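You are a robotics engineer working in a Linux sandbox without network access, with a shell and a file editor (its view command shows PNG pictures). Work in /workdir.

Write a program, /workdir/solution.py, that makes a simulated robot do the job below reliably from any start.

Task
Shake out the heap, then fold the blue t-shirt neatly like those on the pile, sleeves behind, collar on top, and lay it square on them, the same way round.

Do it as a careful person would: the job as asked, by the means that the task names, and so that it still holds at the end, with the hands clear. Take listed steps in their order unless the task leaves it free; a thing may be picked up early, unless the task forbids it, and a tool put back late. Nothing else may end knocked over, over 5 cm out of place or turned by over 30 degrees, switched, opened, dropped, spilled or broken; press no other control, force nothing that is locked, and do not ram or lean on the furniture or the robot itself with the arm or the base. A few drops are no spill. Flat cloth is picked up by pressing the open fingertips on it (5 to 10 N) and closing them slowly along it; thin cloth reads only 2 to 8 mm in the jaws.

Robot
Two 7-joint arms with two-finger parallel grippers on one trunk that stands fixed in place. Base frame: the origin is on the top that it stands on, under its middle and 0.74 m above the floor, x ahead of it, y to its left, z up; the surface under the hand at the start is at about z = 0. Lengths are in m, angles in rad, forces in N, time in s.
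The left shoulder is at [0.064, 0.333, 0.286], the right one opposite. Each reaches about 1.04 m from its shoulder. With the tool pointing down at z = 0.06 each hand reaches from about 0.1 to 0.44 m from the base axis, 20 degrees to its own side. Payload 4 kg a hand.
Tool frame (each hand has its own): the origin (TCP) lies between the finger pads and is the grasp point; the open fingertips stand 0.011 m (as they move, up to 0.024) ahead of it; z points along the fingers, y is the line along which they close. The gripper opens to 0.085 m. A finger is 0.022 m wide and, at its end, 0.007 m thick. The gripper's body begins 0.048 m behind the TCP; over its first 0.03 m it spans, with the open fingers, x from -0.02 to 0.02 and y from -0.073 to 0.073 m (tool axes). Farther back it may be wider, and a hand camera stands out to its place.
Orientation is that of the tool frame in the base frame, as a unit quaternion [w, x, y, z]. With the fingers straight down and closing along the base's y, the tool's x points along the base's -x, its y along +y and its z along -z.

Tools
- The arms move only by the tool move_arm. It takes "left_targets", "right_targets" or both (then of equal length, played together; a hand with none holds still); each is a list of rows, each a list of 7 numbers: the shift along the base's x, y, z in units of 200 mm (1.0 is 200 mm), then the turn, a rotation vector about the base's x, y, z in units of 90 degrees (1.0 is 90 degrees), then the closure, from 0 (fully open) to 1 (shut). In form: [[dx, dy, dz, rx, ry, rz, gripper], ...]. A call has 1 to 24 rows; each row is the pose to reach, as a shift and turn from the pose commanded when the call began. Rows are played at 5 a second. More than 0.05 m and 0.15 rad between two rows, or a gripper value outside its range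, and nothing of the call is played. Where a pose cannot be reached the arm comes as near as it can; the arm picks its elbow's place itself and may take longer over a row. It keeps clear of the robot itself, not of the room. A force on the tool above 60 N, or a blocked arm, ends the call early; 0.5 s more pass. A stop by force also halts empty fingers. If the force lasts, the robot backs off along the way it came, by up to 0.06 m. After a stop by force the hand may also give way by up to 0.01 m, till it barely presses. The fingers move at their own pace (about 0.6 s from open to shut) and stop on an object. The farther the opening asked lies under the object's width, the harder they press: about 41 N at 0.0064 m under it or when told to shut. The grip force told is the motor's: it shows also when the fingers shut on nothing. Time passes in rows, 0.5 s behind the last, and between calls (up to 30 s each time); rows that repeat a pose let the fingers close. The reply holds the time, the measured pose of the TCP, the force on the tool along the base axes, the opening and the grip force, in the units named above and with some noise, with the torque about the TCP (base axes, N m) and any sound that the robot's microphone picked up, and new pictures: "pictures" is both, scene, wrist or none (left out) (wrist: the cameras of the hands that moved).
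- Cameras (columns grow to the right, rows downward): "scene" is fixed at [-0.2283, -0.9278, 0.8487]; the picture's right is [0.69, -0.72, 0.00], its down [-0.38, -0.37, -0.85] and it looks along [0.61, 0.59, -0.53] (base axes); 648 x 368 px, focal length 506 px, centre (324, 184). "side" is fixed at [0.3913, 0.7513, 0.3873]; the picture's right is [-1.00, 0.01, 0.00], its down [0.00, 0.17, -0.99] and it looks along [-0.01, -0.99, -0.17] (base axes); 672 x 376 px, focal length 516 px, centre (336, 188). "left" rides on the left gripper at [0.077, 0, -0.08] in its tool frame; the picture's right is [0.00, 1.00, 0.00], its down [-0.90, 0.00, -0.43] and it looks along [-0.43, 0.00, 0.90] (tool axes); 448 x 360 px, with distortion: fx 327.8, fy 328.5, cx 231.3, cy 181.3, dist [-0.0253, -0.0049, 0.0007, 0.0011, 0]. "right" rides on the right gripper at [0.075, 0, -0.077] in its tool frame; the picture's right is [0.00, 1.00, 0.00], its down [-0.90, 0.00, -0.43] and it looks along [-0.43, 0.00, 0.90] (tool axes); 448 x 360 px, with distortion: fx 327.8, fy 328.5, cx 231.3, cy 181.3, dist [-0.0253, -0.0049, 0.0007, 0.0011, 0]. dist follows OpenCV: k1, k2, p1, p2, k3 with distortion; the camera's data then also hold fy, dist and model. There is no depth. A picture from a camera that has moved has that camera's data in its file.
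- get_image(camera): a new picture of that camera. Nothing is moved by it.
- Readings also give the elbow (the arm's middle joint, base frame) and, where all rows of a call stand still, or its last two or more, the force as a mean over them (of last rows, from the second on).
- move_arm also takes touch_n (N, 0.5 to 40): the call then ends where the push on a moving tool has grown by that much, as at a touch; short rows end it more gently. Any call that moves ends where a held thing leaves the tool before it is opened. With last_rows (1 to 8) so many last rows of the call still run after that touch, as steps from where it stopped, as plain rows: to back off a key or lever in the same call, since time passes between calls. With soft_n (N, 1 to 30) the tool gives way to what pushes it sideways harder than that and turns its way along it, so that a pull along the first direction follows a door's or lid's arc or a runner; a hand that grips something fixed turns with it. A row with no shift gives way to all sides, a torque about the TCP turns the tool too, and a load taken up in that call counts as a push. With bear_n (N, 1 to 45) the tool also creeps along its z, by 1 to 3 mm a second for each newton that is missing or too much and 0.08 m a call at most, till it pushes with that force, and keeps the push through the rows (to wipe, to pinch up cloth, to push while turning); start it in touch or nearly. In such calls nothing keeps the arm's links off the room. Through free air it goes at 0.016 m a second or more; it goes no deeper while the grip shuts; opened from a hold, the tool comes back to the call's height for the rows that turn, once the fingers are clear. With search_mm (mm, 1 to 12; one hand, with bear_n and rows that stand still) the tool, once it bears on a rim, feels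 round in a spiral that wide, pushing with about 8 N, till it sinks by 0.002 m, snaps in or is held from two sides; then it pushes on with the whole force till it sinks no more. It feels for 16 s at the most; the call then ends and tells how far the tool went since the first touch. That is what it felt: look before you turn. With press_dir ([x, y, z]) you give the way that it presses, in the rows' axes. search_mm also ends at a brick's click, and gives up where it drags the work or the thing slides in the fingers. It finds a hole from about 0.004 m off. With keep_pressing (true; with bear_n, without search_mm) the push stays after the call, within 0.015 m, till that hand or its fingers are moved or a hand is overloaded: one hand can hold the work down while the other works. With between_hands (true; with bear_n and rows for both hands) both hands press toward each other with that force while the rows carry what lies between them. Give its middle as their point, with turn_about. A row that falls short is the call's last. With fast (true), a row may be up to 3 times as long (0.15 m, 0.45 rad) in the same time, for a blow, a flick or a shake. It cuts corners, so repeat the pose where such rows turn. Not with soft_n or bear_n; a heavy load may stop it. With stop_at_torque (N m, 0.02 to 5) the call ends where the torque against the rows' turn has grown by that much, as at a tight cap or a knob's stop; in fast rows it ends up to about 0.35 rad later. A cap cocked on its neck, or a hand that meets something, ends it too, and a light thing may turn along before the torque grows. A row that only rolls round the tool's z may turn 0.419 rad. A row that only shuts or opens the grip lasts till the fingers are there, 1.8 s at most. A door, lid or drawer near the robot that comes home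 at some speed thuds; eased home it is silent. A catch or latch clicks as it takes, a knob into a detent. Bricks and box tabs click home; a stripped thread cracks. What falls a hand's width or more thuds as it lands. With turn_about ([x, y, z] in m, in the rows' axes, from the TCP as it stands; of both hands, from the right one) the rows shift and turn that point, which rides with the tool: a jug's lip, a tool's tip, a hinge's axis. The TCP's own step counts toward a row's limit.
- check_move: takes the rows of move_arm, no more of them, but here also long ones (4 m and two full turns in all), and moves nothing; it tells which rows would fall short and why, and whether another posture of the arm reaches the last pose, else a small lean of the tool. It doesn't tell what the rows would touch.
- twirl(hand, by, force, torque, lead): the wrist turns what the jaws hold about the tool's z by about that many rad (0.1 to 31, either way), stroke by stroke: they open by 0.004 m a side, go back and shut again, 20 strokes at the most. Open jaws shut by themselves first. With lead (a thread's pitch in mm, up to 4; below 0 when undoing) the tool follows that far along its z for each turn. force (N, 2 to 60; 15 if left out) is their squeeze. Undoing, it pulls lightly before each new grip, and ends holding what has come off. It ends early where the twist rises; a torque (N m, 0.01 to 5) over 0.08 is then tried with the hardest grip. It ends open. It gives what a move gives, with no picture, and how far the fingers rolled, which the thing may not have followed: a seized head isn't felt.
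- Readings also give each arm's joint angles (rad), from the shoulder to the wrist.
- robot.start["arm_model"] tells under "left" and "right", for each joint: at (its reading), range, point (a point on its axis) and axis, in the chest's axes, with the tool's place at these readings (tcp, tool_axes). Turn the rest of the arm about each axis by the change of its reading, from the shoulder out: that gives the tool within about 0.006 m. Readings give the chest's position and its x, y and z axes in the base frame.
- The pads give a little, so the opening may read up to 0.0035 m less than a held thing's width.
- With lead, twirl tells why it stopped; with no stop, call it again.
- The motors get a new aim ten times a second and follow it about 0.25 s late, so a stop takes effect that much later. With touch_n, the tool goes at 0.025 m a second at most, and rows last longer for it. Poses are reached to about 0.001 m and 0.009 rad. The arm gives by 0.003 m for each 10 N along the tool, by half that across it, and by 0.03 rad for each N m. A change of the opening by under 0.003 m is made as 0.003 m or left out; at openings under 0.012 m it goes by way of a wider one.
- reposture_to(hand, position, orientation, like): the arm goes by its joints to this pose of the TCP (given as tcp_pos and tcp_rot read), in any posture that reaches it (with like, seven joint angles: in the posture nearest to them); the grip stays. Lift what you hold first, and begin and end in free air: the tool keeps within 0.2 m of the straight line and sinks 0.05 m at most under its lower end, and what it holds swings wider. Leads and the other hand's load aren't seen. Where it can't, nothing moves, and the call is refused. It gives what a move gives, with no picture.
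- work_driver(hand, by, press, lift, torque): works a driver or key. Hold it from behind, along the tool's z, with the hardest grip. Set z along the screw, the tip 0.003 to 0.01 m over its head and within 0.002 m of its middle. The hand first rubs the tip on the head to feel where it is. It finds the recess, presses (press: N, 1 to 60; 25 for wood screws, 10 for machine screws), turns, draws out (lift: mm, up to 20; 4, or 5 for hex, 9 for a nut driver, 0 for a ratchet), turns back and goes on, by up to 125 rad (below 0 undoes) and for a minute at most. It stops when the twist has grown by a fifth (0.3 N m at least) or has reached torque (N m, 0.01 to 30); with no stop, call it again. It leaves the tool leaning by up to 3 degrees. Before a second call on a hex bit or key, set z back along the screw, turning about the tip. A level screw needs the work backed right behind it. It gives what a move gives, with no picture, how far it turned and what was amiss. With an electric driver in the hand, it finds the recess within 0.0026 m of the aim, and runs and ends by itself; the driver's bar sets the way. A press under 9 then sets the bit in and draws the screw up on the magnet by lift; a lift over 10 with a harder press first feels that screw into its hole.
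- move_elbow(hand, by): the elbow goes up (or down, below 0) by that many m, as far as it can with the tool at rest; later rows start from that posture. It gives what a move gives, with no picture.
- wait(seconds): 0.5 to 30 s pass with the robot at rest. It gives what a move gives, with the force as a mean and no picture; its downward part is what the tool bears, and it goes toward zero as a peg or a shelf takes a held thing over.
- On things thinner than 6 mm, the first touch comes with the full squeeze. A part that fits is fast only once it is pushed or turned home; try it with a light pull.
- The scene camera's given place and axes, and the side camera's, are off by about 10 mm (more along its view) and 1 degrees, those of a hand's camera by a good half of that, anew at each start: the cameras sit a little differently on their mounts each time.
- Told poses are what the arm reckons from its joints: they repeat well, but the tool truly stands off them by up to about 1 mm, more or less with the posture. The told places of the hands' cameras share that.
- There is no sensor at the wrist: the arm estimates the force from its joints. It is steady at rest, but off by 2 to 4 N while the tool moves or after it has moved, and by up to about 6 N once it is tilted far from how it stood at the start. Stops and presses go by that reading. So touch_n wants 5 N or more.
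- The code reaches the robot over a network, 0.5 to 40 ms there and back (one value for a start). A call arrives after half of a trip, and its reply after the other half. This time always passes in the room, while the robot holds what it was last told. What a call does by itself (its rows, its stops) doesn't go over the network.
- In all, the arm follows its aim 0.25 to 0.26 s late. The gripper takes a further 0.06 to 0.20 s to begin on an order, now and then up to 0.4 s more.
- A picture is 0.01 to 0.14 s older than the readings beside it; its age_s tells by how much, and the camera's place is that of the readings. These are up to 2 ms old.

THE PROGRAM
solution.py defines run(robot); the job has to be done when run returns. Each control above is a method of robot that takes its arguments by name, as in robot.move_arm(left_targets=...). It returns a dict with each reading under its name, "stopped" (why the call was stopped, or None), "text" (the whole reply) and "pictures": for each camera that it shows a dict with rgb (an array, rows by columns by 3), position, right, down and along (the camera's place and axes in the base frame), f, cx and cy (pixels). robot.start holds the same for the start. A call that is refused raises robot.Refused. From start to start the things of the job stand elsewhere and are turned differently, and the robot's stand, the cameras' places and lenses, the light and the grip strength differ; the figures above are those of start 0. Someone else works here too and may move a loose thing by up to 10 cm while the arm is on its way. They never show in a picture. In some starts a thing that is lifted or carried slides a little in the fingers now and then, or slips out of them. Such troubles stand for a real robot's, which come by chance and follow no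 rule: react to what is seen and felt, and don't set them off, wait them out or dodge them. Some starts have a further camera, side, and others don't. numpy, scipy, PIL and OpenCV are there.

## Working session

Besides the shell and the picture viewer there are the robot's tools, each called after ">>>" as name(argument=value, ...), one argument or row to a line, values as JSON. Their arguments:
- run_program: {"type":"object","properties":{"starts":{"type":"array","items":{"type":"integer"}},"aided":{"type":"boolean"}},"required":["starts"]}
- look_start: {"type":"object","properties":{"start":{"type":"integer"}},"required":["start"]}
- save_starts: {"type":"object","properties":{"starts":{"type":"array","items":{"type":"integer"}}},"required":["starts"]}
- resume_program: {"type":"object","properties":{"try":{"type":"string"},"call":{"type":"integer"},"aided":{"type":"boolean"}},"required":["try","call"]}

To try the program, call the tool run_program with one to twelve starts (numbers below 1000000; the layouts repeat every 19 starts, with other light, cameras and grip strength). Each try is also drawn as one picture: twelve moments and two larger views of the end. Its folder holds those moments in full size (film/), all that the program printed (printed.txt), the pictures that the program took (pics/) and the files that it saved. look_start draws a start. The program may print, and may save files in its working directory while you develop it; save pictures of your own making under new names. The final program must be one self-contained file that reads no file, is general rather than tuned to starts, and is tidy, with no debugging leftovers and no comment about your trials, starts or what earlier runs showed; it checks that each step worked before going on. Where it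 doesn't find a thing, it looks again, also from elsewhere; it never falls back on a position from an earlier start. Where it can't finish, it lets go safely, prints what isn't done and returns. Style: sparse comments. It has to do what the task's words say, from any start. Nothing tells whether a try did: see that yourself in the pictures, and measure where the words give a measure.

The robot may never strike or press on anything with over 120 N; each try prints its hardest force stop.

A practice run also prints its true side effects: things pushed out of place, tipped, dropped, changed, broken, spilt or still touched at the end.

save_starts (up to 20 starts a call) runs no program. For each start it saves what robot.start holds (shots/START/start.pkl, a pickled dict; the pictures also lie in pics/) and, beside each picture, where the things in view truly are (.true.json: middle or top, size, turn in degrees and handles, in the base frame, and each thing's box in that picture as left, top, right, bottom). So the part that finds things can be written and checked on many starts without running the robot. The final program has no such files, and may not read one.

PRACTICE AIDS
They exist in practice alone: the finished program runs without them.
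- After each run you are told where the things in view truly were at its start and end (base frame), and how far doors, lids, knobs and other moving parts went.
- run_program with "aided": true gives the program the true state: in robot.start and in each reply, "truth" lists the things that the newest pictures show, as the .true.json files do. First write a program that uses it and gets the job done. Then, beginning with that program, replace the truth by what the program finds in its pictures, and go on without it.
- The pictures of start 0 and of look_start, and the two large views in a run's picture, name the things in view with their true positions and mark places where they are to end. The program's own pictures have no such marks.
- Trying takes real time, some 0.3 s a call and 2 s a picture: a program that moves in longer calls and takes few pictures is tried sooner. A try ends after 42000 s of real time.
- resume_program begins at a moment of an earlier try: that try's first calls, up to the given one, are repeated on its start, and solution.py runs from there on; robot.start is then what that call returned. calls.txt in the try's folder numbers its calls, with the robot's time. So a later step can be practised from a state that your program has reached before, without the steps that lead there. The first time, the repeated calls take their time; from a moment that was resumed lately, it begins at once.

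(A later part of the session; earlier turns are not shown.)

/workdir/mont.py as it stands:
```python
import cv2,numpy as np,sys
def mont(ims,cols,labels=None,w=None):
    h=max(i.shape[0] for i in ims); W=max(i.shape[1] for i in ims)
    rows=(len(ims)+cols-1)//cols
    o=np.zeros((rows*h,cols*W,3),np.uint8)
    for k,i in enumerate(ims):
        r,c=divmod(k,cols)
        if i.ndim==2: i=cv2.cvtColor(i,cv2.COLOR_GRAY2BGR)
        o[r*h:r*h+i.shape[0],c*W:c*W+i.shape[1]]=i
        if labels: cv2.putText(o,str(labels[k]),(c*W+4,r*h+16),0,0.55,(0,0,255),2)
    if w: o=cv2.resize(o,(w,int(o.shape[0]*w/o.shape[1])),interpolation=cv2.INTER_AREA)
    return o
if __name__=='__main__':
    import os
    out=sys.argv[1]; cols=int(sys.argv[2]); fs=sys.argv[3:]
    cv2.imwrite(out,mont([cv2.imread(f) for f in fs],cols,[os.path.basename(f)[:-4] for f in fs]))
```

View /workdir/v/s0.png

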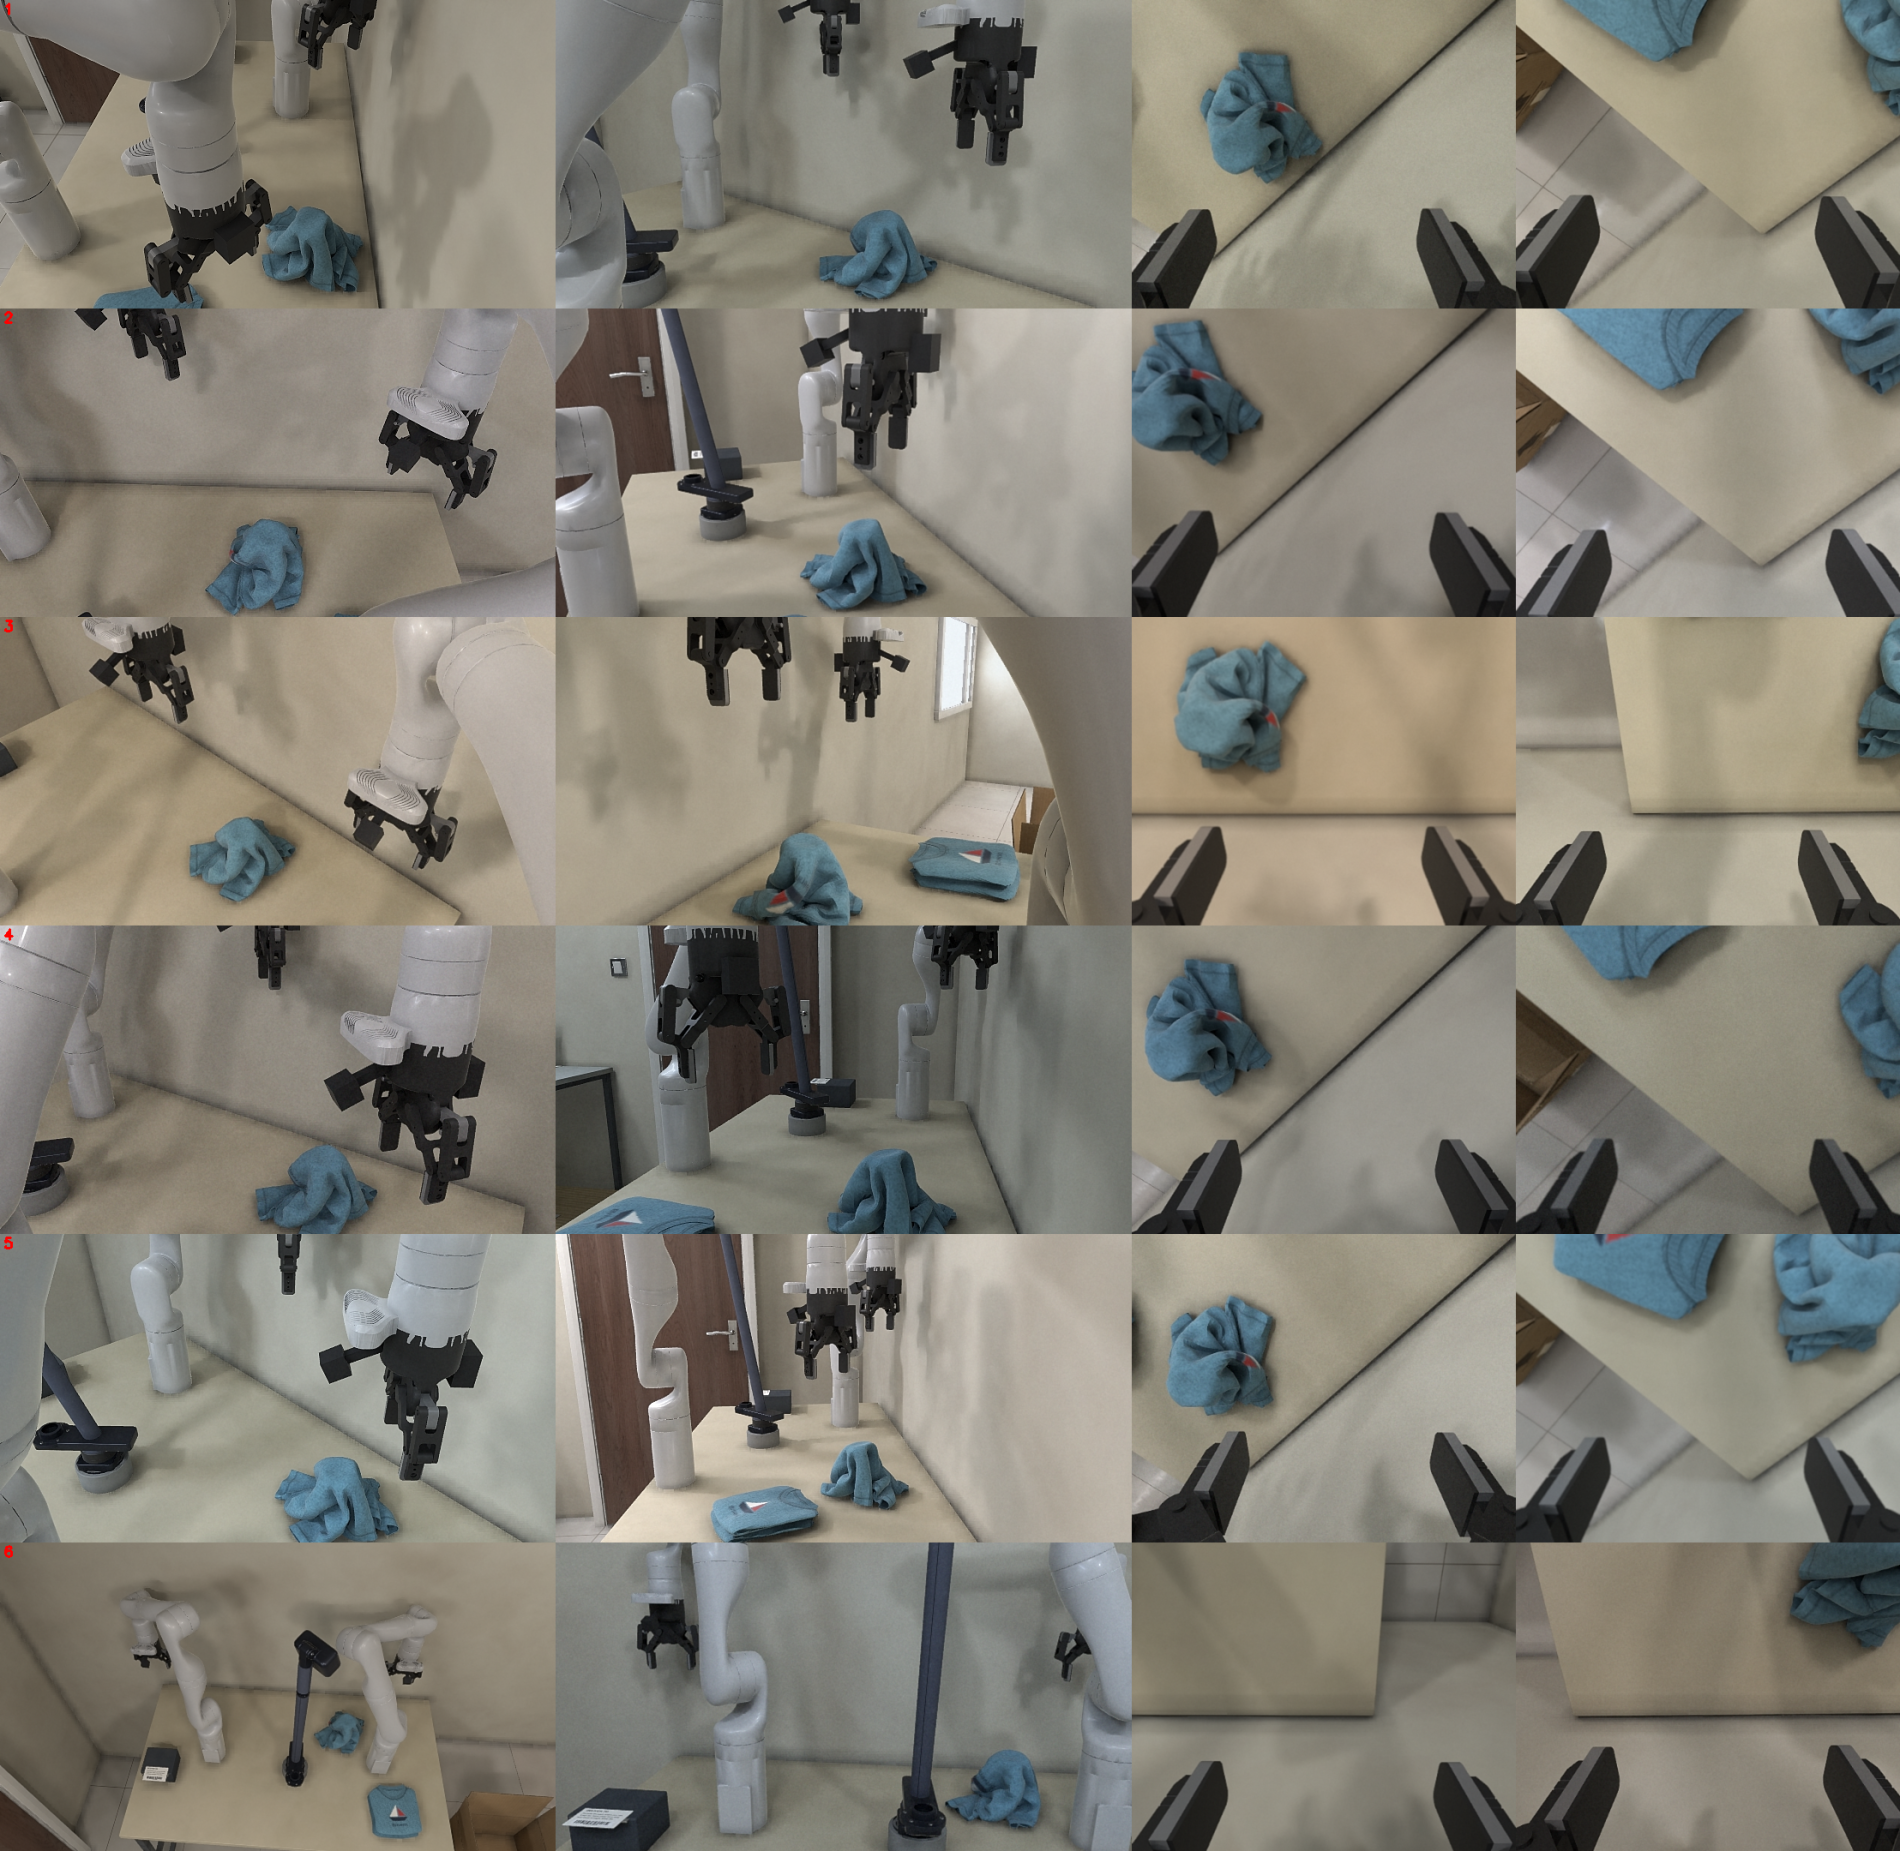

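View /workdir/v/s1.png

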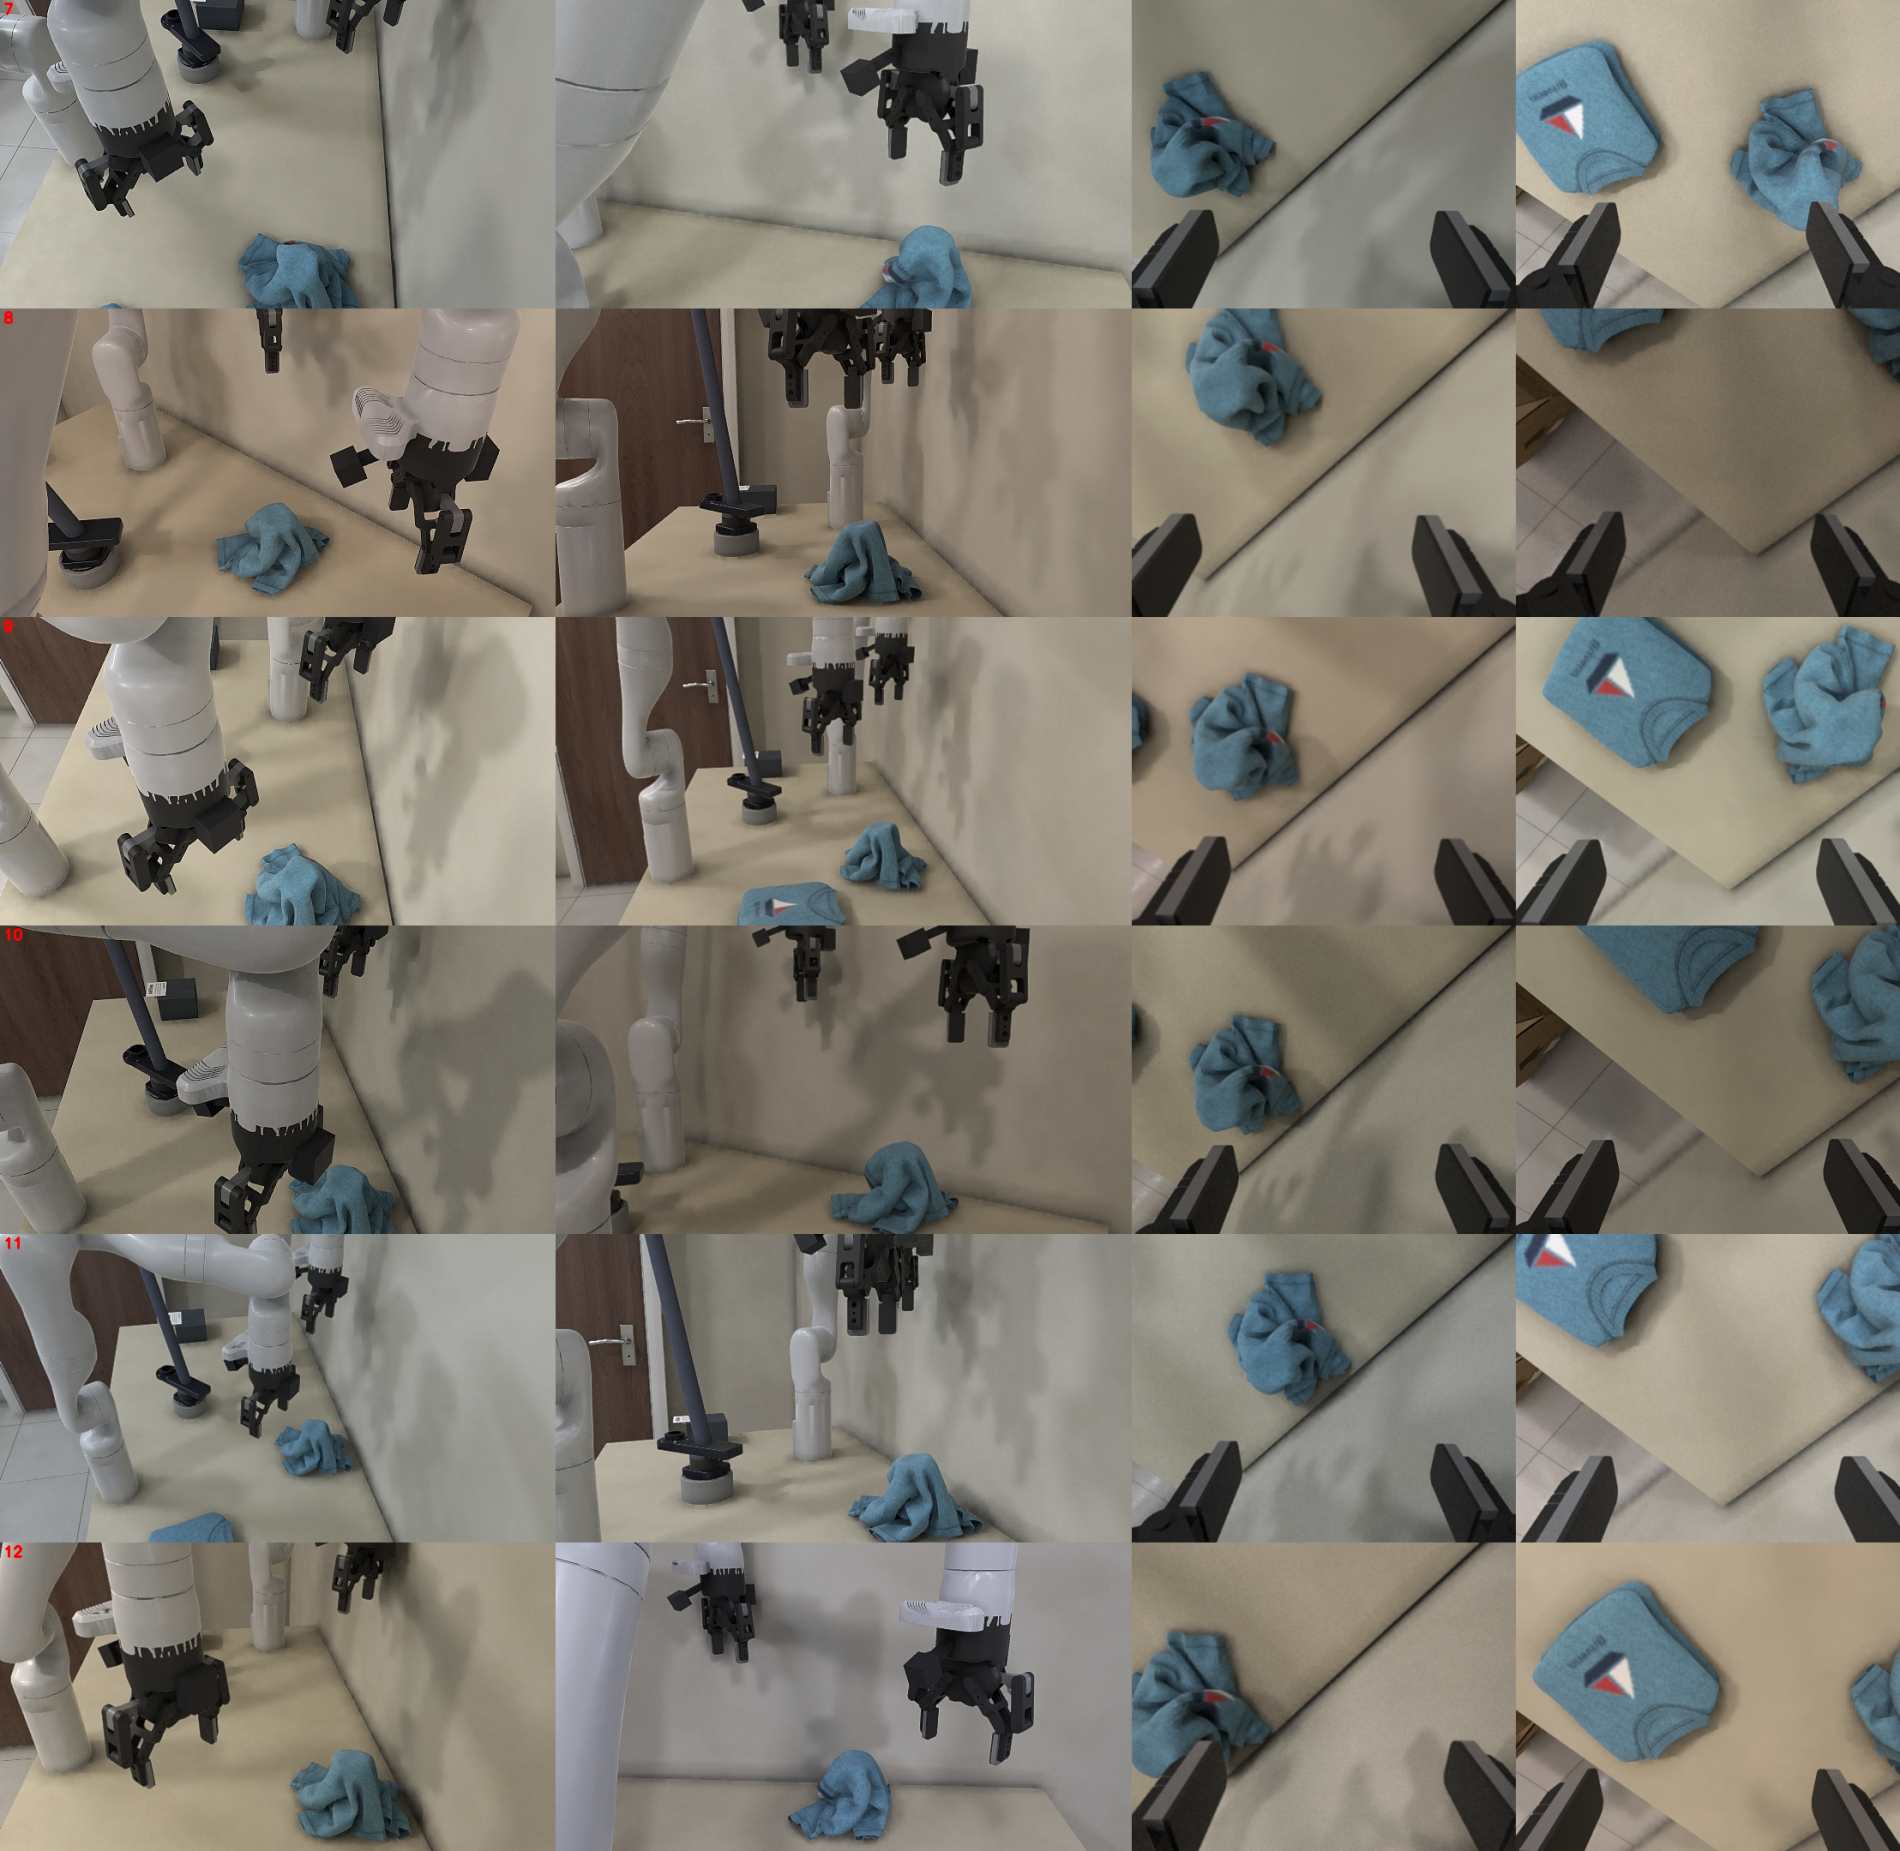

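View /workdir/v/s2.png

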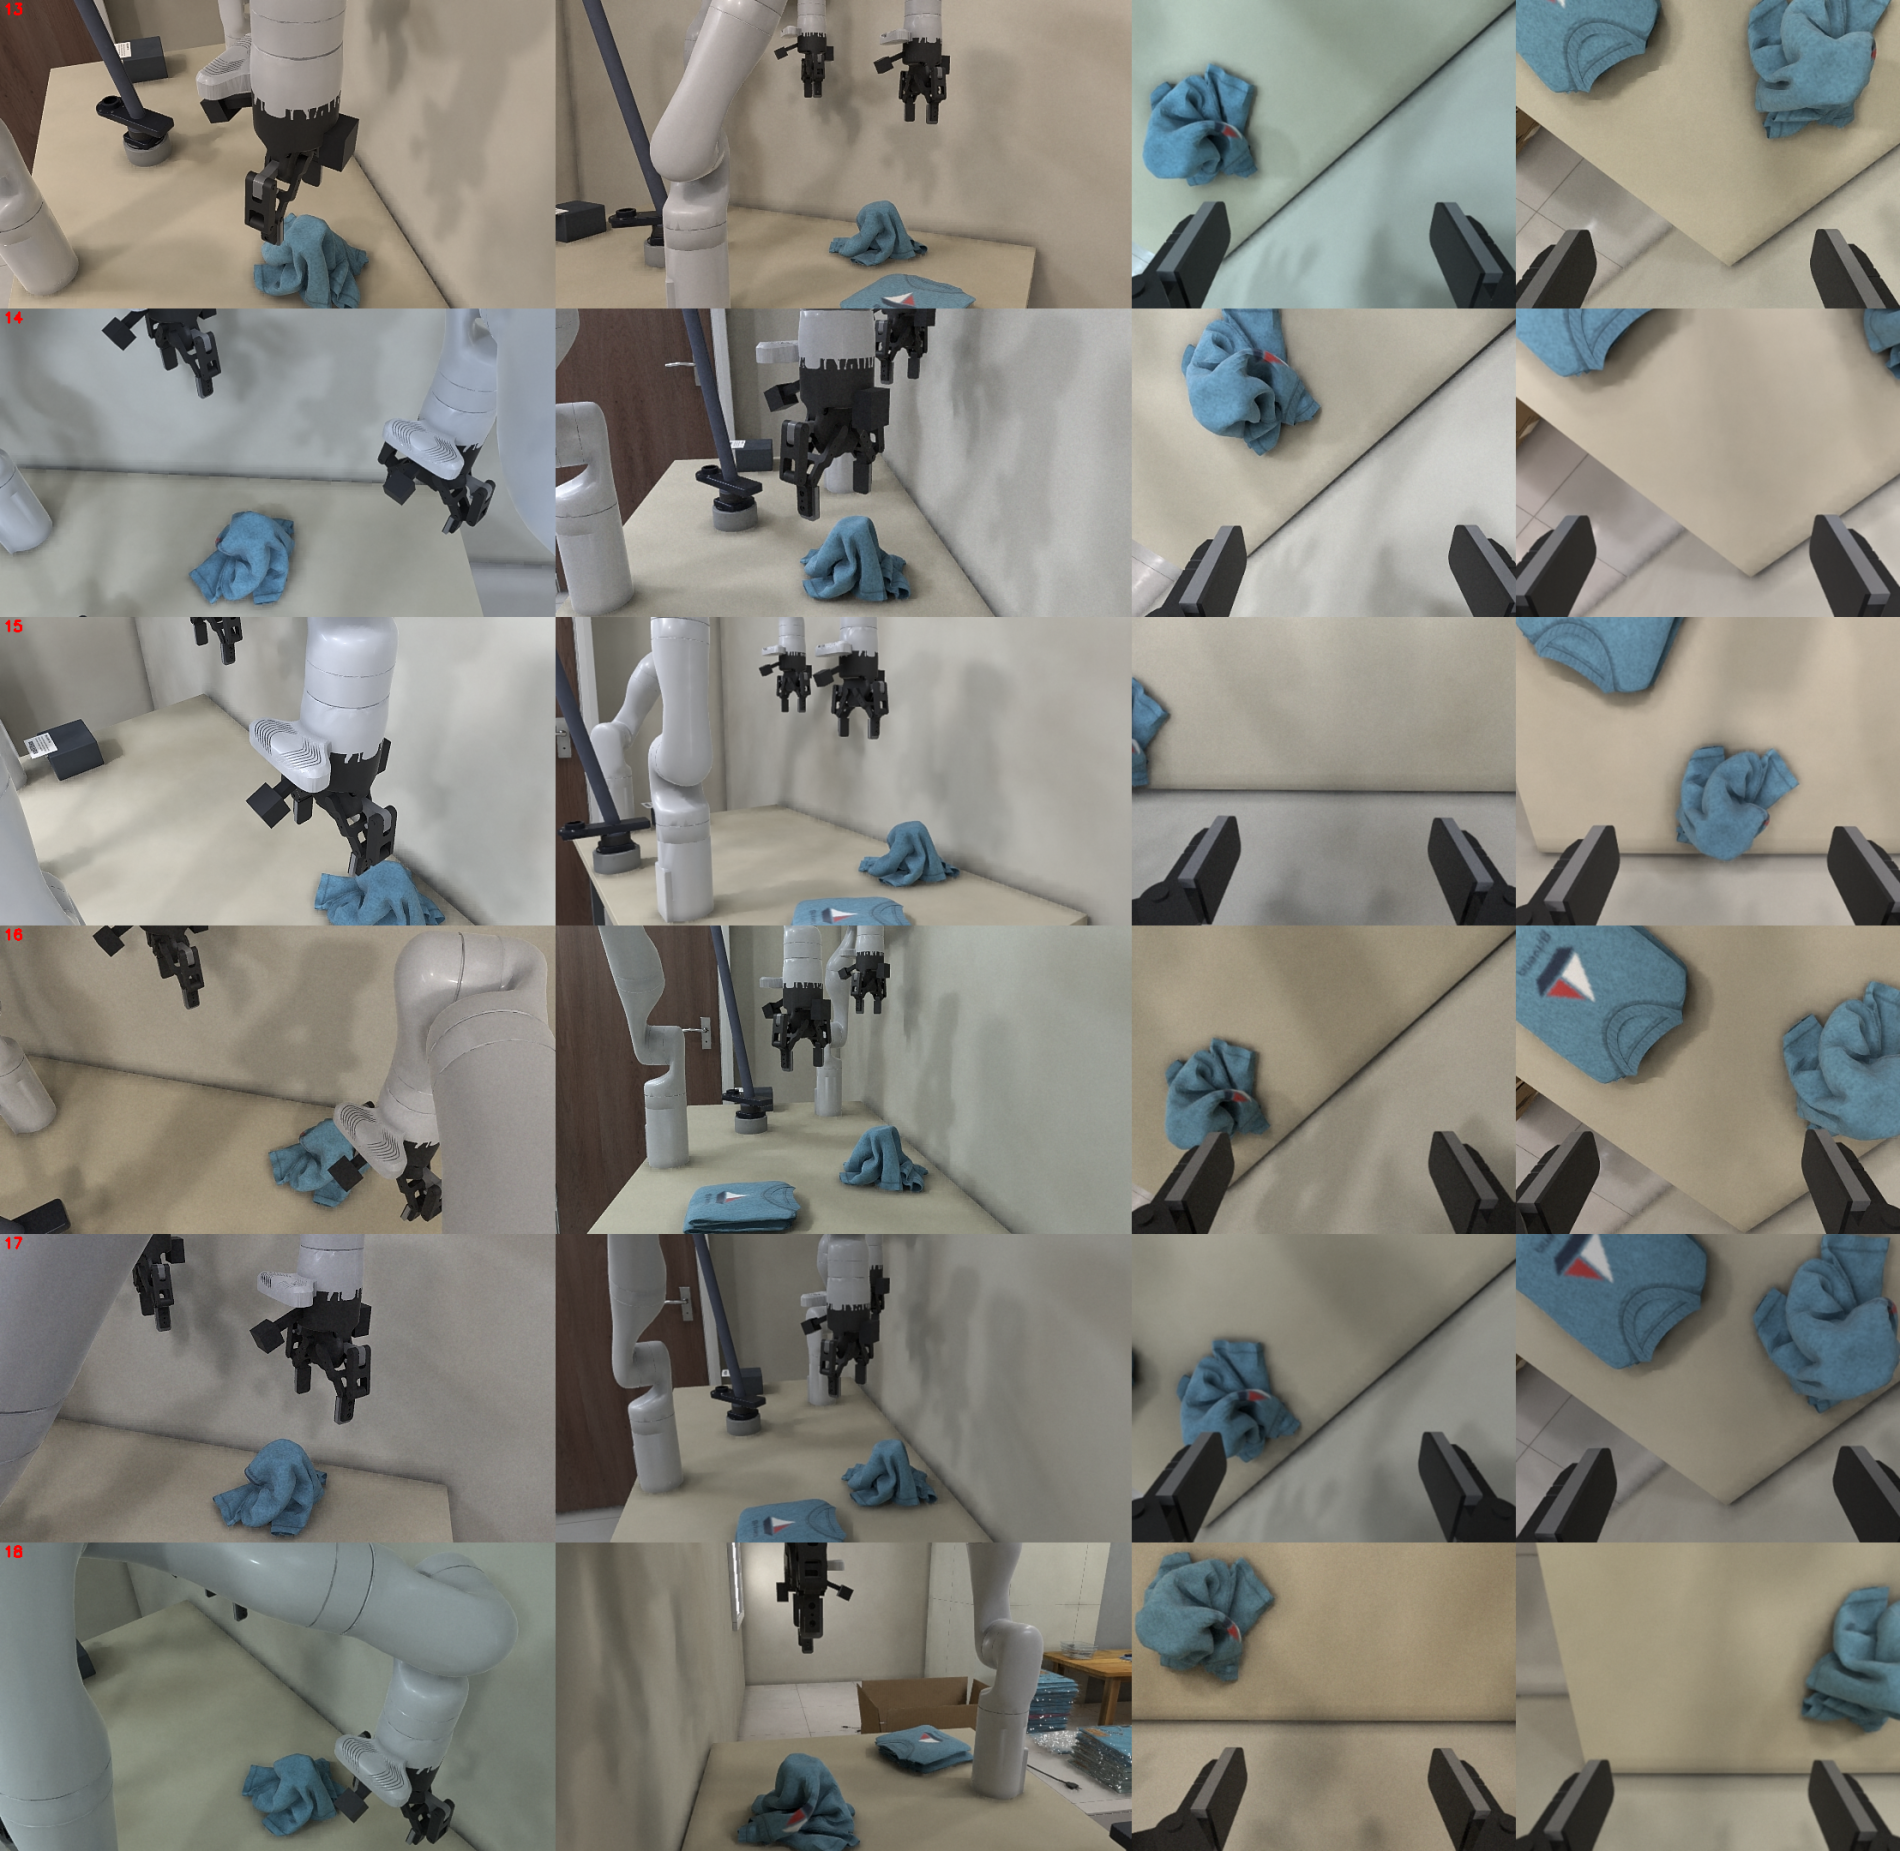

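>>> look_start(
  start=6,
)

```text
time_s: 0.0
left_tcp_pos: [0.2787, 0.56, 0.2702]
left_tcp_rot: [0.0, 0.0, 1.0, 0.0]
left_contact_force: [0.0, 0.0, 0.0]
left_wrist_torque: [0.0, 0.0, 0.0]
left_grip_width: 0.0851
left_gripper_force: 0.2
left_joint angles: [-0.855, 0.072, -0.042, 1.911, 0.003, 1.159, -2.33]
left_elbow: [0.0761, 0.3561, 0.7061]
right_tcp_pos: [0.2724, -0.3705, 0.2702]
right_tcp_rot: [0.0, 0.0, 1.0, 0.0]
right_contact_force: [0.0, 0.0, 0.0]
right_wrist_torque: [0.0, 0.0, 0.0]
right_grip_width: 0.0851
right_gripper_force: 0.1
right_joint angles: [-1.648, -0.429, -0.955, 2.119, -0.361, 1.3, -2.304]
right_elbow: [0.0659, -0.1498, 0.6661]
chest position: [0.0, -0.0001, 0.2857]
chest axes: [[1.0, -0.0004, 0.0], [0.0004, 1.0, 0.0], [0.0, 0.0, 1.0]]
pictures: runs/002_start6/pics/000_scene.png, runs/002_start6/pics/000_right.png, runs/002_start6/pics/000_left.png, runs/002_start6/pics/000_side.png
```

>>> save_starts(
  starts=[19,20,25,38,44,1000,1001,50006,999999],
)

```text
shots/19: start.pkl, pics/000_scene.true.json, pics/000_right.true.json, pics/000_left.true.json, pics/000_side.true.json
shots/20: start.pkl, pics/000_scene.true.json, pics/000_right.true.json, pics/000_left.true.json, pics/000_side.true.json
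shots/25: start.pkl, pics/000_scene.true.json, pics/000_right.true.json, pics/000_left.true.json, pics/000_side.true.json
shots/38: start.pkl, pics/000_scene.true.json, pics/000_right.true.json, pics/000_left.true.json, pics/000_side.true.json
shots/44: start.pkl, pics/000_scene.true.json, pics/000_right.true.json, pics/000_left.true.json, pics/000_side.true.json
shots/1000: start.pkl, pics/000_scene.true.json, pics/000_right.true.json, pics/000_left.true.json, pics/000_side.true.json
shots/1001: start.pkl, pics/000_scene.true.json, pics/000_right.true.json, pics/000_left.true.json, pics/000_side.true.json
shots/50006: start.pkl, pics/000_scene.true.json, pics/000_right.true.json, pics/000_left.true.json, pics/000_side.true.json
shots/999999: start.pkl, pics/000_scene.true.json, pics/000_right.true.json, pics/000_left.true.json, pics/000_side.true.json
```

View /workdir/runs/002_start6/pics/000_scene.png

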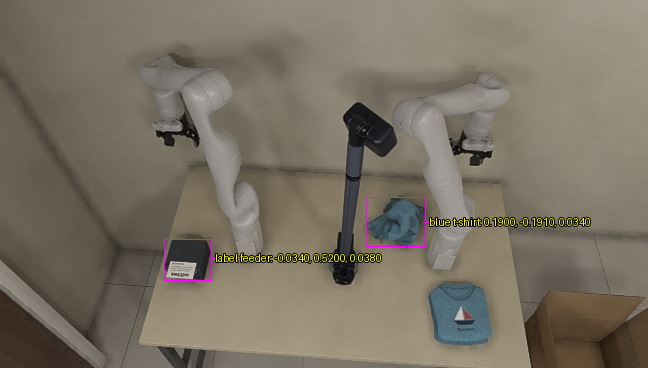

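```bash
cd /workdir; python3 -c "
import json,glob,pickle
for i in [0,19,38,1,20,6,25,44,1000,12,1001,13,50006,999999]:
    s=pickle.load(open(f'shots/{i}/start.pkl','rb'))
    print(i,i%19,list(s['pictures']),s['left_tcp_pos'],s['right_tcp_pos'],s['pictures']['scene']['position'],s['pictures']['scene']['f'], s['pictures']['left']['f'])
    seen={}
    for f in glob.glob(f'shots/{i}/pics/*.true.json'):
        d=json.load(open(f))
        for t in (d if isinstance(d,list) else d['things']):
            seen[json.dumps({k:t[k] for k in t if k in('name','centre','yaw','neck')})]=1
    for k in seen: print('    ',k)
"
cat > geo.py <<'E'
import numpy as np,cv2,pickle,json
def project(p,P):
    d=P-np.asarray(p['position']); z=d@p['along']; 
    zz=np.where(z>1e-3,z,1e-3)
    x=d@p['right']/zz; y=d@p['down']/zz
    ok=(z>1e-3)&(x*x+y*y<1.5)
    if p.get('dist') is not None:
        k1,k2,p1,p2,k3=p['dist']; r2=x*x+y*y; k=1+k1*r2+k2*r2*r2+k3*r2**3
        x,y=x*k+2*p1*x*y+p2*(r2+2*x*x), y*k+p1*(r2+2*y*y)+2*p2*x*y
    return p['cx']+p['f']*x, p['cy']+p.get('fy',p['f'])*y, ok
def ortho(p,x0,x1,y0,y1,res,z=0):
    xs=np.arange(x1,x0,-res); ys=np.arange(y1,y0,-res)
    X,Y=np.meshgrid(xs,ys,indexing='ij')
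    u,v,ok=project(p,np.stack([X,Y,np.full_like(X,z)],-1))
    u[~ok]=-9
    return cv2.remap(p['rgb'],u.astype('f4'),v.astype('f4'),cv2.INTER_LINEAR)
E
python3 -c "
from geo import *
from mont import *
ims=[];l=[]
for i in [6,25,44,0,1,7,15,11]:
    s=pickle.load(open(f'shots/{i}/start.pkl','rb'))
    o=ortho(s['pictures']['scene'],-0.7,1.0,-0.9,0.9,0.004)[...,::-1].copy()
    for x in np.arange(-0.6,1.0,0.2): cv2.line(o,(0,int((1-x)/.004)),(500,int((1-x)/.004)),(0,255,0) if abs(x)>.01 else (0,0,255),1)
    for y in np.arange(-0.8,.9,0.2): cv2.line(o,(int((.9-y)/.004),0),(int((.9-y)/.004),500),(0,255,0) if abs(y)>.01 else (0,0,255),1)
    ims.append(o);l.append(i)
cv2.imwrite('v/a.png',mont(ims,4,l))
"
```

```text
0 0 ['scene', 'right', 'left', 'side'] [0.453, -0.0775, 0.3723] [0.3934, -0.5487, 0.3326] [-0.2283 -0.9278  0.8487] 505.5 327.8
     {"name": "blue t-shirt", "centre": [0.473, -0.26, 0.034], "neck": [0.579, -0.256, 0.009]}
     {"name": "folded blue t-shirt", "centre": [0.261, -0.486, 0.03], "yaw": -77.0}
     {"name": "folded blue t-shirt", "centre": [0.254, -0.479, 0.01], "yaw": -80.0}
19 0 ['scene', 'right', 'left', 'side'] [0.4517, -0.0869, 0.2799] [0.4602, -0.4918, 0.3666] [ 0.2428 -0.8819  0.5562] 505.5 327.8
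     {"name": "blue t-shirt", "centre": [0.473, -0.26, 0.034], "neck": [0.579, -0.256, 0.009]}
     {"name": "folded blue t-shirt", "centre": [0.261, -0.486, 0.03], "yaw": -77.0}
     {"name": "folded blue t-shirt", "centre": [0.254, -0.479, 0.01], "yaw": -80.0}
38 0 ['scene', 'right', 'left', 'side'] [0.5405, -0.0562, 0.2882] [0.4283, -0.4579, 0.3517] [ 0.0153 -0.651   0.6108] 505.5 327.8
     {"name": "blue t-shirt", "centre": [0.473, -0.26, 0.034], "neck": [0.579, -0.256, 0.009]}
     {"name": "folded blue t-shirt", "centre": [0.261, -0.486, 0.03], "yaw": -77.0}
     {"name": "folded blue t-shirt", "centre": [0.254, -0.479, 0.01], "yaw": -80.0}
1 1 ['scene', 'right', 'left', 'side'] [0.3505, 0.137, 0.374] [0.4991, -0.2172, 0.2933] [ 0.7441 -0.3488  0.727 ] 505.5 327.8
     {"name": "blue t-shirt", "centre": [0.431, 0.029, 0.034], "neck": [0.471, 0.127, 0.009]}
     {"name": "folded blue t-shirt", "centre": [0.365, -0.295, 0.03], "yaw": -33.0}
20 1 ['scene', 'right', 'left', 'side'] [0.3476, 0.1433, 0.374] [0.4255, -0.172, 0.3659] [ 0.7645 -0.4027  0.5733] 505.5 327.8
     {"name": "blue t-shirt", "centre": [0.431, 0.029, 0.034], "neck": [0.471, 0.127, 0.009]}
     {"name": "folded blue t-shirt", "centre": [0.365, -0.295, 0.03], "yaw": -33.0}
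     {"name": "folded blue t-shirt", "centre": [0.355, -0.295, 0.01], "yaw": -35.0}
6 6 ['scene', 'right', 'left', 'side'] [0.2787, 0.56, 0.2702] [0.2724, -0.3705, 0.2702] [-0.7995  0.021   1.5638] 505.5 327.8
     {"name": "blue t-shirt", "centre": [0.19, -0.191, 0.034], "neck": [0.294, -0.17, 0.009]}
     {"name": "label feeder", "centre": [-0.034, 0.52, 0.038], "yaw": -90.0}
25 6 ['scene', 'right', 'left', 'side'] [0.2784, 0.5601, 0.244] [0.3005, -0.3478, 0.3424] [-0.4583 -0.1382  0.8309] 505.5 327.8
     {"name": "blue t-shirt", "centre": [0.19, -0.191, 0.034], "neck": [0.294, -0.17, 0.009]}
     {"name": "label feeder", "centre": [-0.034, 0.52, 0.038], "yaw": -90.0}
44 6 ['scene', 'right', 'left', 'side'] [0.2784, 0.5597, 0.244] [0.3191, -0.3313, 0.366] [-0.6866 -0.1564  1.0959] 505.5 327.8
     {"name": "blue t-shirt", "centre": [0.19, -0.191, 0.034], "neck": [0.294, -0.17, 0.009]}
     {"name": "label feeder", "centre": [-0.034, 0.52, 0.038], "yaw": -90.0}
1000 12 ['scene', 'right', 'left', 'side'] [0.4588, 0.0161, 0.3743] [0.5203, -0.4121, 0.2701] [ 0.1797 -0.6821  0.6097] 505.5 327.8
     {"name": "blue t-shirt", "centre": [0.577, -0.098, 0.034], "neck": [0.617, 0.0, 0.009]}
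     {"name": "folded blue t-shirt", "centre": [0.546, -0.478, 0.03], "yaw": -52.0}
     {"name": "folded blue t-shirt", "centre": [0.538, -0.479, 0.01], "yaw": -55.0}
12 12 ['scene', 'right', 'left', 'side'] [0.4496, 0.0927, 0.299] [0.4902, -0.3805, 0.269] [ 0.7961 -0.6178  0.5888] 505.5 327.8
     {"name": "blue t-shirt", "centre": [0.577, -0.098, 0.034], "neck": [0.617, 0.0, 0.009]}
     {"name": "folded blue t-shirt", "centre": [0.546, -0.478, 0.03], "yaw": -52.0}
     {"name": "folded blue t-shirt", "centre": [0.538, -0.479, 0.01], "yaw": -55.0}
1001 13 ['scene', 'right', 'left', 'side'] [0.3683, 0.0764, 0.3358] [0.4912, -0.232, 0.2676] [ 0.3628 -0.6201  0.5906] 505.5 327.8
     {"name": "blue t-shirt", "centre": [0.459, -0.107, 0.034], "neck": [0.536, -0.034, 0.009]}
     {"name": "folded blue t-shirt", "centre": [0.385, -0.404, 0.03], "yaw": -58.0}
     {"name": "folded blue t-shirt", "centre": [0.376, -0.405, 0.01], "yaw": -61.0}
13 13 ['scene', 'right', 'left', 'side'] [0.3617, 0.1056, 0.3665] [0.4885, -0.2378, 0.3188] [ 0.631  -0.5254  0.658 ] 505.5 327.8
     {"name": "blue t-shirt", "centre": [0.459, -0.107, 0.034], "neck": [0.536, -0.034, 0.009]}
     {"name": "folded blue t-shirt", "centre": [0.385, -0.404, 0.03], "yaw": -58.0}
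     {"name": "folded blue t-shirt", "centre": [0.376, -0.405, 0.01], "yaw": -61.0}
50006 17 ['scene', 'right', 'left', 'side'] [0.3511, 0.1328, 0.3735] [0.4189, -0.191, 0.3296] [-0.0033 -0.3494  0.6672] 505.5 327.8
     {"name": "blue t-shirt", "centre": [0.52, -0.075, 0.034], "neck": [0.558, 0.024, 0.009]}
     {"name": "folded blue t-shirt", "centre": [0.444, -0.336, 0.03], "yaw": -45.0}
     {"name": "folded blue t-shirt", "centre": [0.437, -0.336, 0.01], "yaw": -47.0}
999999 10 ['scene', 'right', 'left', 'side'] [0.3522, 0.1317, 0.3586] [0.4099, -0.208, 0.3436] [ 0.8425 -0.7555  0.7346] 505.5 327.8
     {"name": "blue t-shirt", "centre": [0.482, -0.027, 0.034], "neck": [0.535, 0.065, 0.009]}
     {"name": "folded blue t-shirt", "centre": [0.375, -0.299, 0.03], "yaw": -45.0}
     {"name": "folded blue t-shirt", "centre": [0.367, -0.3, 0.01], "yaw": -48.0}
```

View /workdir/v/a.png

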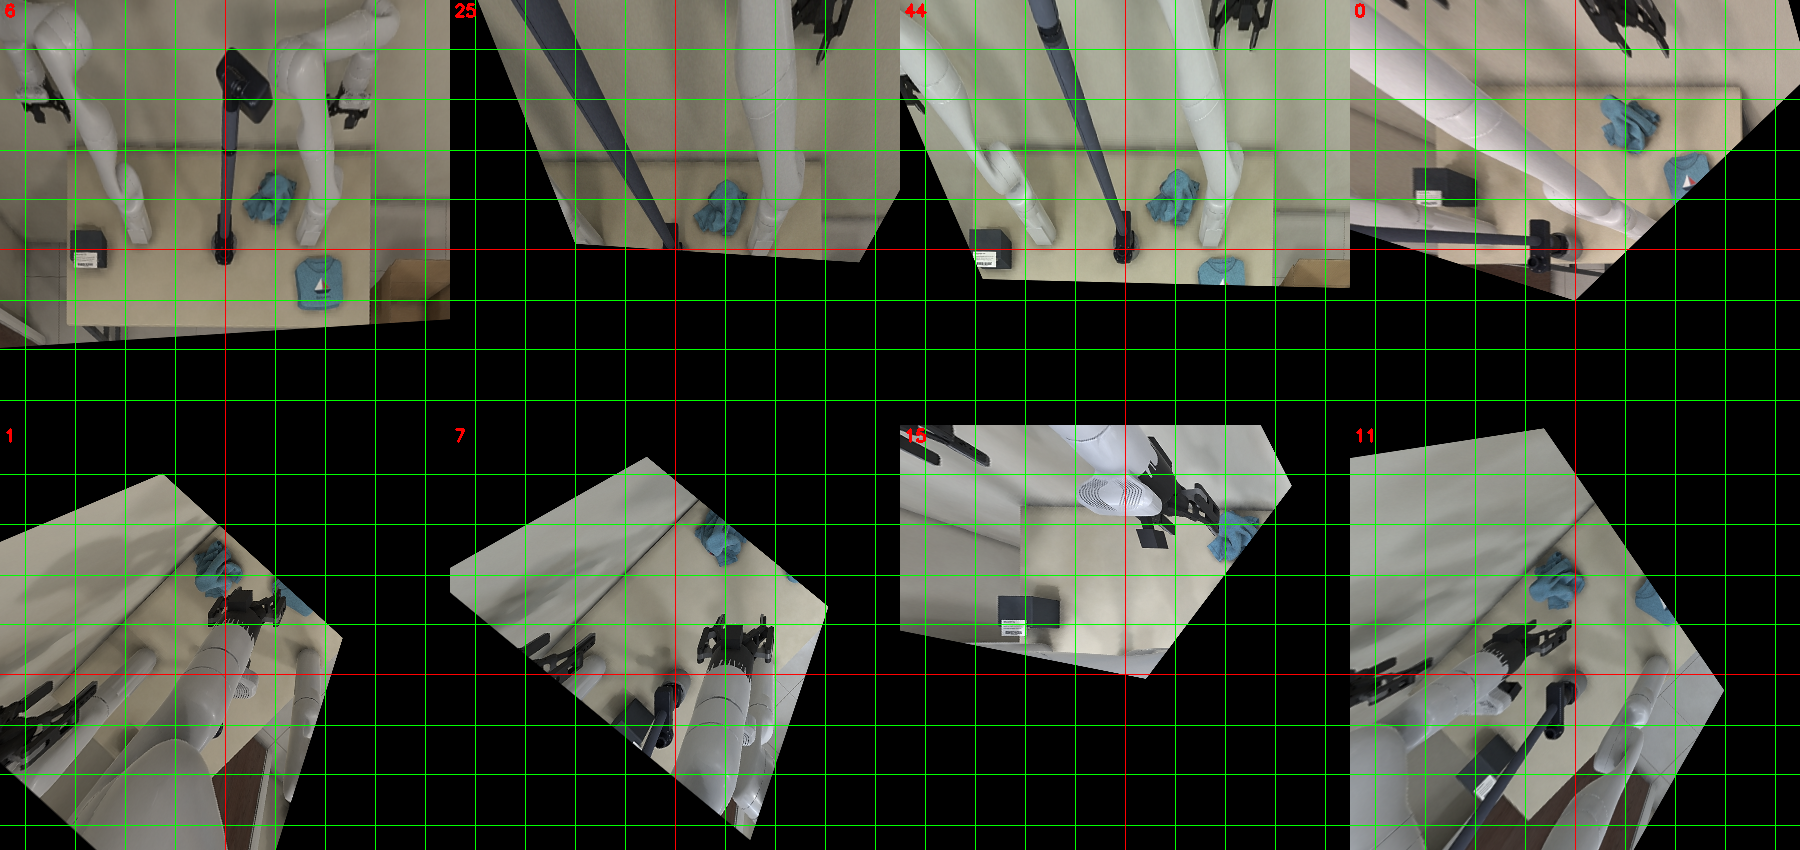

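```bash
cd /workdir; python3 -c "
from geo import *
from mont import *
ims=[];l=[]
for i in range(19):
    s=pickle.load(open(f'shots/{i}/start.pkl','rb'))
    o=None
    for c in ['scene','left','right']:
        a=ortho(s['pictures'][c],-0.3,1.0,-0.85,0.65,0.004)[...,::-1].copy()
        if o is None:o=a
        else:
            m=a.sum(2)>150; o[m]=a[m]
    for x in np.arange(-0.2,1.0,0.2): cv2.line(o,(0,int((1-x)/.004)),(500,int((1-x)/.004)),(0,160,0) if abs(x)>.01 else (0,0,255),1)
    for y in np.arange(-0.8,.65,0.2): cv2.line(o,(int((.65-y)/.004),0),(int((.65-y)/.004),500),(0,160,0) if abs(y)>.01 else (0,0,255),1)
    for y in (.33,-.33): cv2.circle(o,(int((.65-y)/.004),int(.94/.004)),12,(255,0,255),2)
    ims.append(o);l.append(i)
cv2.imwrite('v/a.png',mont(ims,5,l))
"
cat > lib0.py <<'E'
import numpy as np, cv2, time, pickle
from scipy.spatial.transform import Rotation as Rot, Slerp
DOWN=Rot.from_quat([0,1,0,0])
def q2r(q): return Rot.from_quat([q[1],q[2],q[3],q[0]])
def down(yaw=0,tilt=0):
    return Rot.from_euler('z',yaw)*Rot.from_euler('y',-tilt)*DOWN
class Bot:
    def __init__(s,robot):
        s.r=robot; s.last=robot.start; s.log=[]
        s.pos={h:np.array(s.last[h+'_tcp_pos']) for h in('left','right')}
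        s.rot={h:q2r(s.last[h+'_tcp_rot']) for h in('left','right')}
        s.grip={h:(0. if s.last[h+'_grip_width']>0.02 else 1.) for h in('left','right')}
    def sync(s,h):
        s.pos[h]=np.array(s.last[h+'_tcp_pos']); s.rot[h]=q2r(s.last[h+'_tcp_rot'])
    def play(s,paths,pictures=None,**kw):
        n=len(next(iter(paths.values())))
        for a in range(0,n,24):
            args={}
            for h,p in paths.items():
                args[h+'_targets']=[[*map(float,(P-s.pos[h])/.2),*map(float,(R*s.rot[h].inv()).as_rotvec()/(np.pi/2)),float(g)] for P,R,g in p[a:a+24]]
            if pictures and a+24>=n: args['pictures']=pictures
            t=time.time()
            s.last=s.r.move_arm(**args,**kw)
            for h,p in paths.items(): s.pos[h],s.rot[h],s.grip[h]=p[a:a+24][-1]
            L=s.last
            print('t=%.1f real=%.1f'%(L['time_s'],time.time()-t),*['%s %s err %.3f F %s w %.4f elb %s'%(h,L[h+'_tcp_pos'],np.linalg.norm(L[h+'_tcp_pos']-s.pos[h]),L[h+'_contact_force'],L[h+'_grip_width'],L[h+'_elbow']) for h in paths],L['stopped'] or '')
            if s.last['stopped'] or 'bear_n' in kw:
                for h in paths: s.sync(h)
                if s.last['stopped']:
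                    print(s.last['text']); break
        return s.last
    def go(s,step=0.045,astep=0.14,hold=0,pictures=None,kw={},**goals):
        n=1; G={}
        for h,g in goals.items():
            P=np.array(g[0],float) if g[0] is not None else s.pos[h]
            R=g[1] if len(g)>1 and g[1] is not None else s.rot[h]
            c=g[2] if len(g)>2 else s.grip[h]
            G[h]=P,R,c
            n=max(n,int(np.ceil(np.linalg.norm(P-s.pos[h])/step)),int(np.ceil((R*s.rot[h].inv()).magnitude()/astep)))
        paths={}
        for h,(P,R,c) in G.items():
            d=(R*s.rot[h].inv()).as_rotvec()
            paths[h]=[(s.pos[h]+(P-s.pos[h])*t,Rot.from_rotvec(d*t)*s.rot[h],c) for t in list(np.arange(1,n+1)/n)+[1]*hold]
        return s.play(paths,pictures,**kw)
    def snap(s,cam,name=None):
        t=time.time()
        r=s.r.get_image(camera=cam); p=r['pictures'][cam]
        s.log.append(dict(cam=cam,name=name,pic=p,read={k:v for k,v in r.items() if k!='pictures'}))
        print('snap',cam,name,'real %.1f'%(time.time()-t),[t for t in r.get('truth',[]) if t['name']=='blue t-shirt'] if isinstance(r.get('truth'),list) else r.get('truth'))
        return p
    def save(s): pickle.dump(s.log,open('log.pkl','wb'))
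E
cat > mk0.sh <<'E'
cat lib0.py $1 > solution.py
E
cat > e1.py <<'E'
def run(robot):
    import os; print(os.getcwd(), os.listdir('.'), [m for m in dir(robot) if not m.startswith('_')])
    b=Bot(robot)
    print(robot.start.get('truth'))
    b.go(left=([0.35,0.2,0.45],down(0,-0.3)),right=([0.3,-0.5,0.4],down(0,-0.4)))
    b.snap('left');b.snap('right')
    b.go(right=([0.47,-0.26,0.35],down(0,-0.3)))
    b.snap('right')
    b.go(right=([0.47,-0.26,0.2],down(0)))
    b.snap('right')
    b.go(right=([0.48,-0.26,0.07],down(0)))
    b.go(right=(None,None,1))
    b.snap('side')
    b.go(right=([0.42,-0.15,0.55],down(0)),left=([0.35,0.35,0.4],down(-np.pi/2,0.9)))
    b.snap('side');b.snap('left');b.snap('scene')
    b.save()
E
sh mk0.sh e1.py
```

```text
(no output)
```

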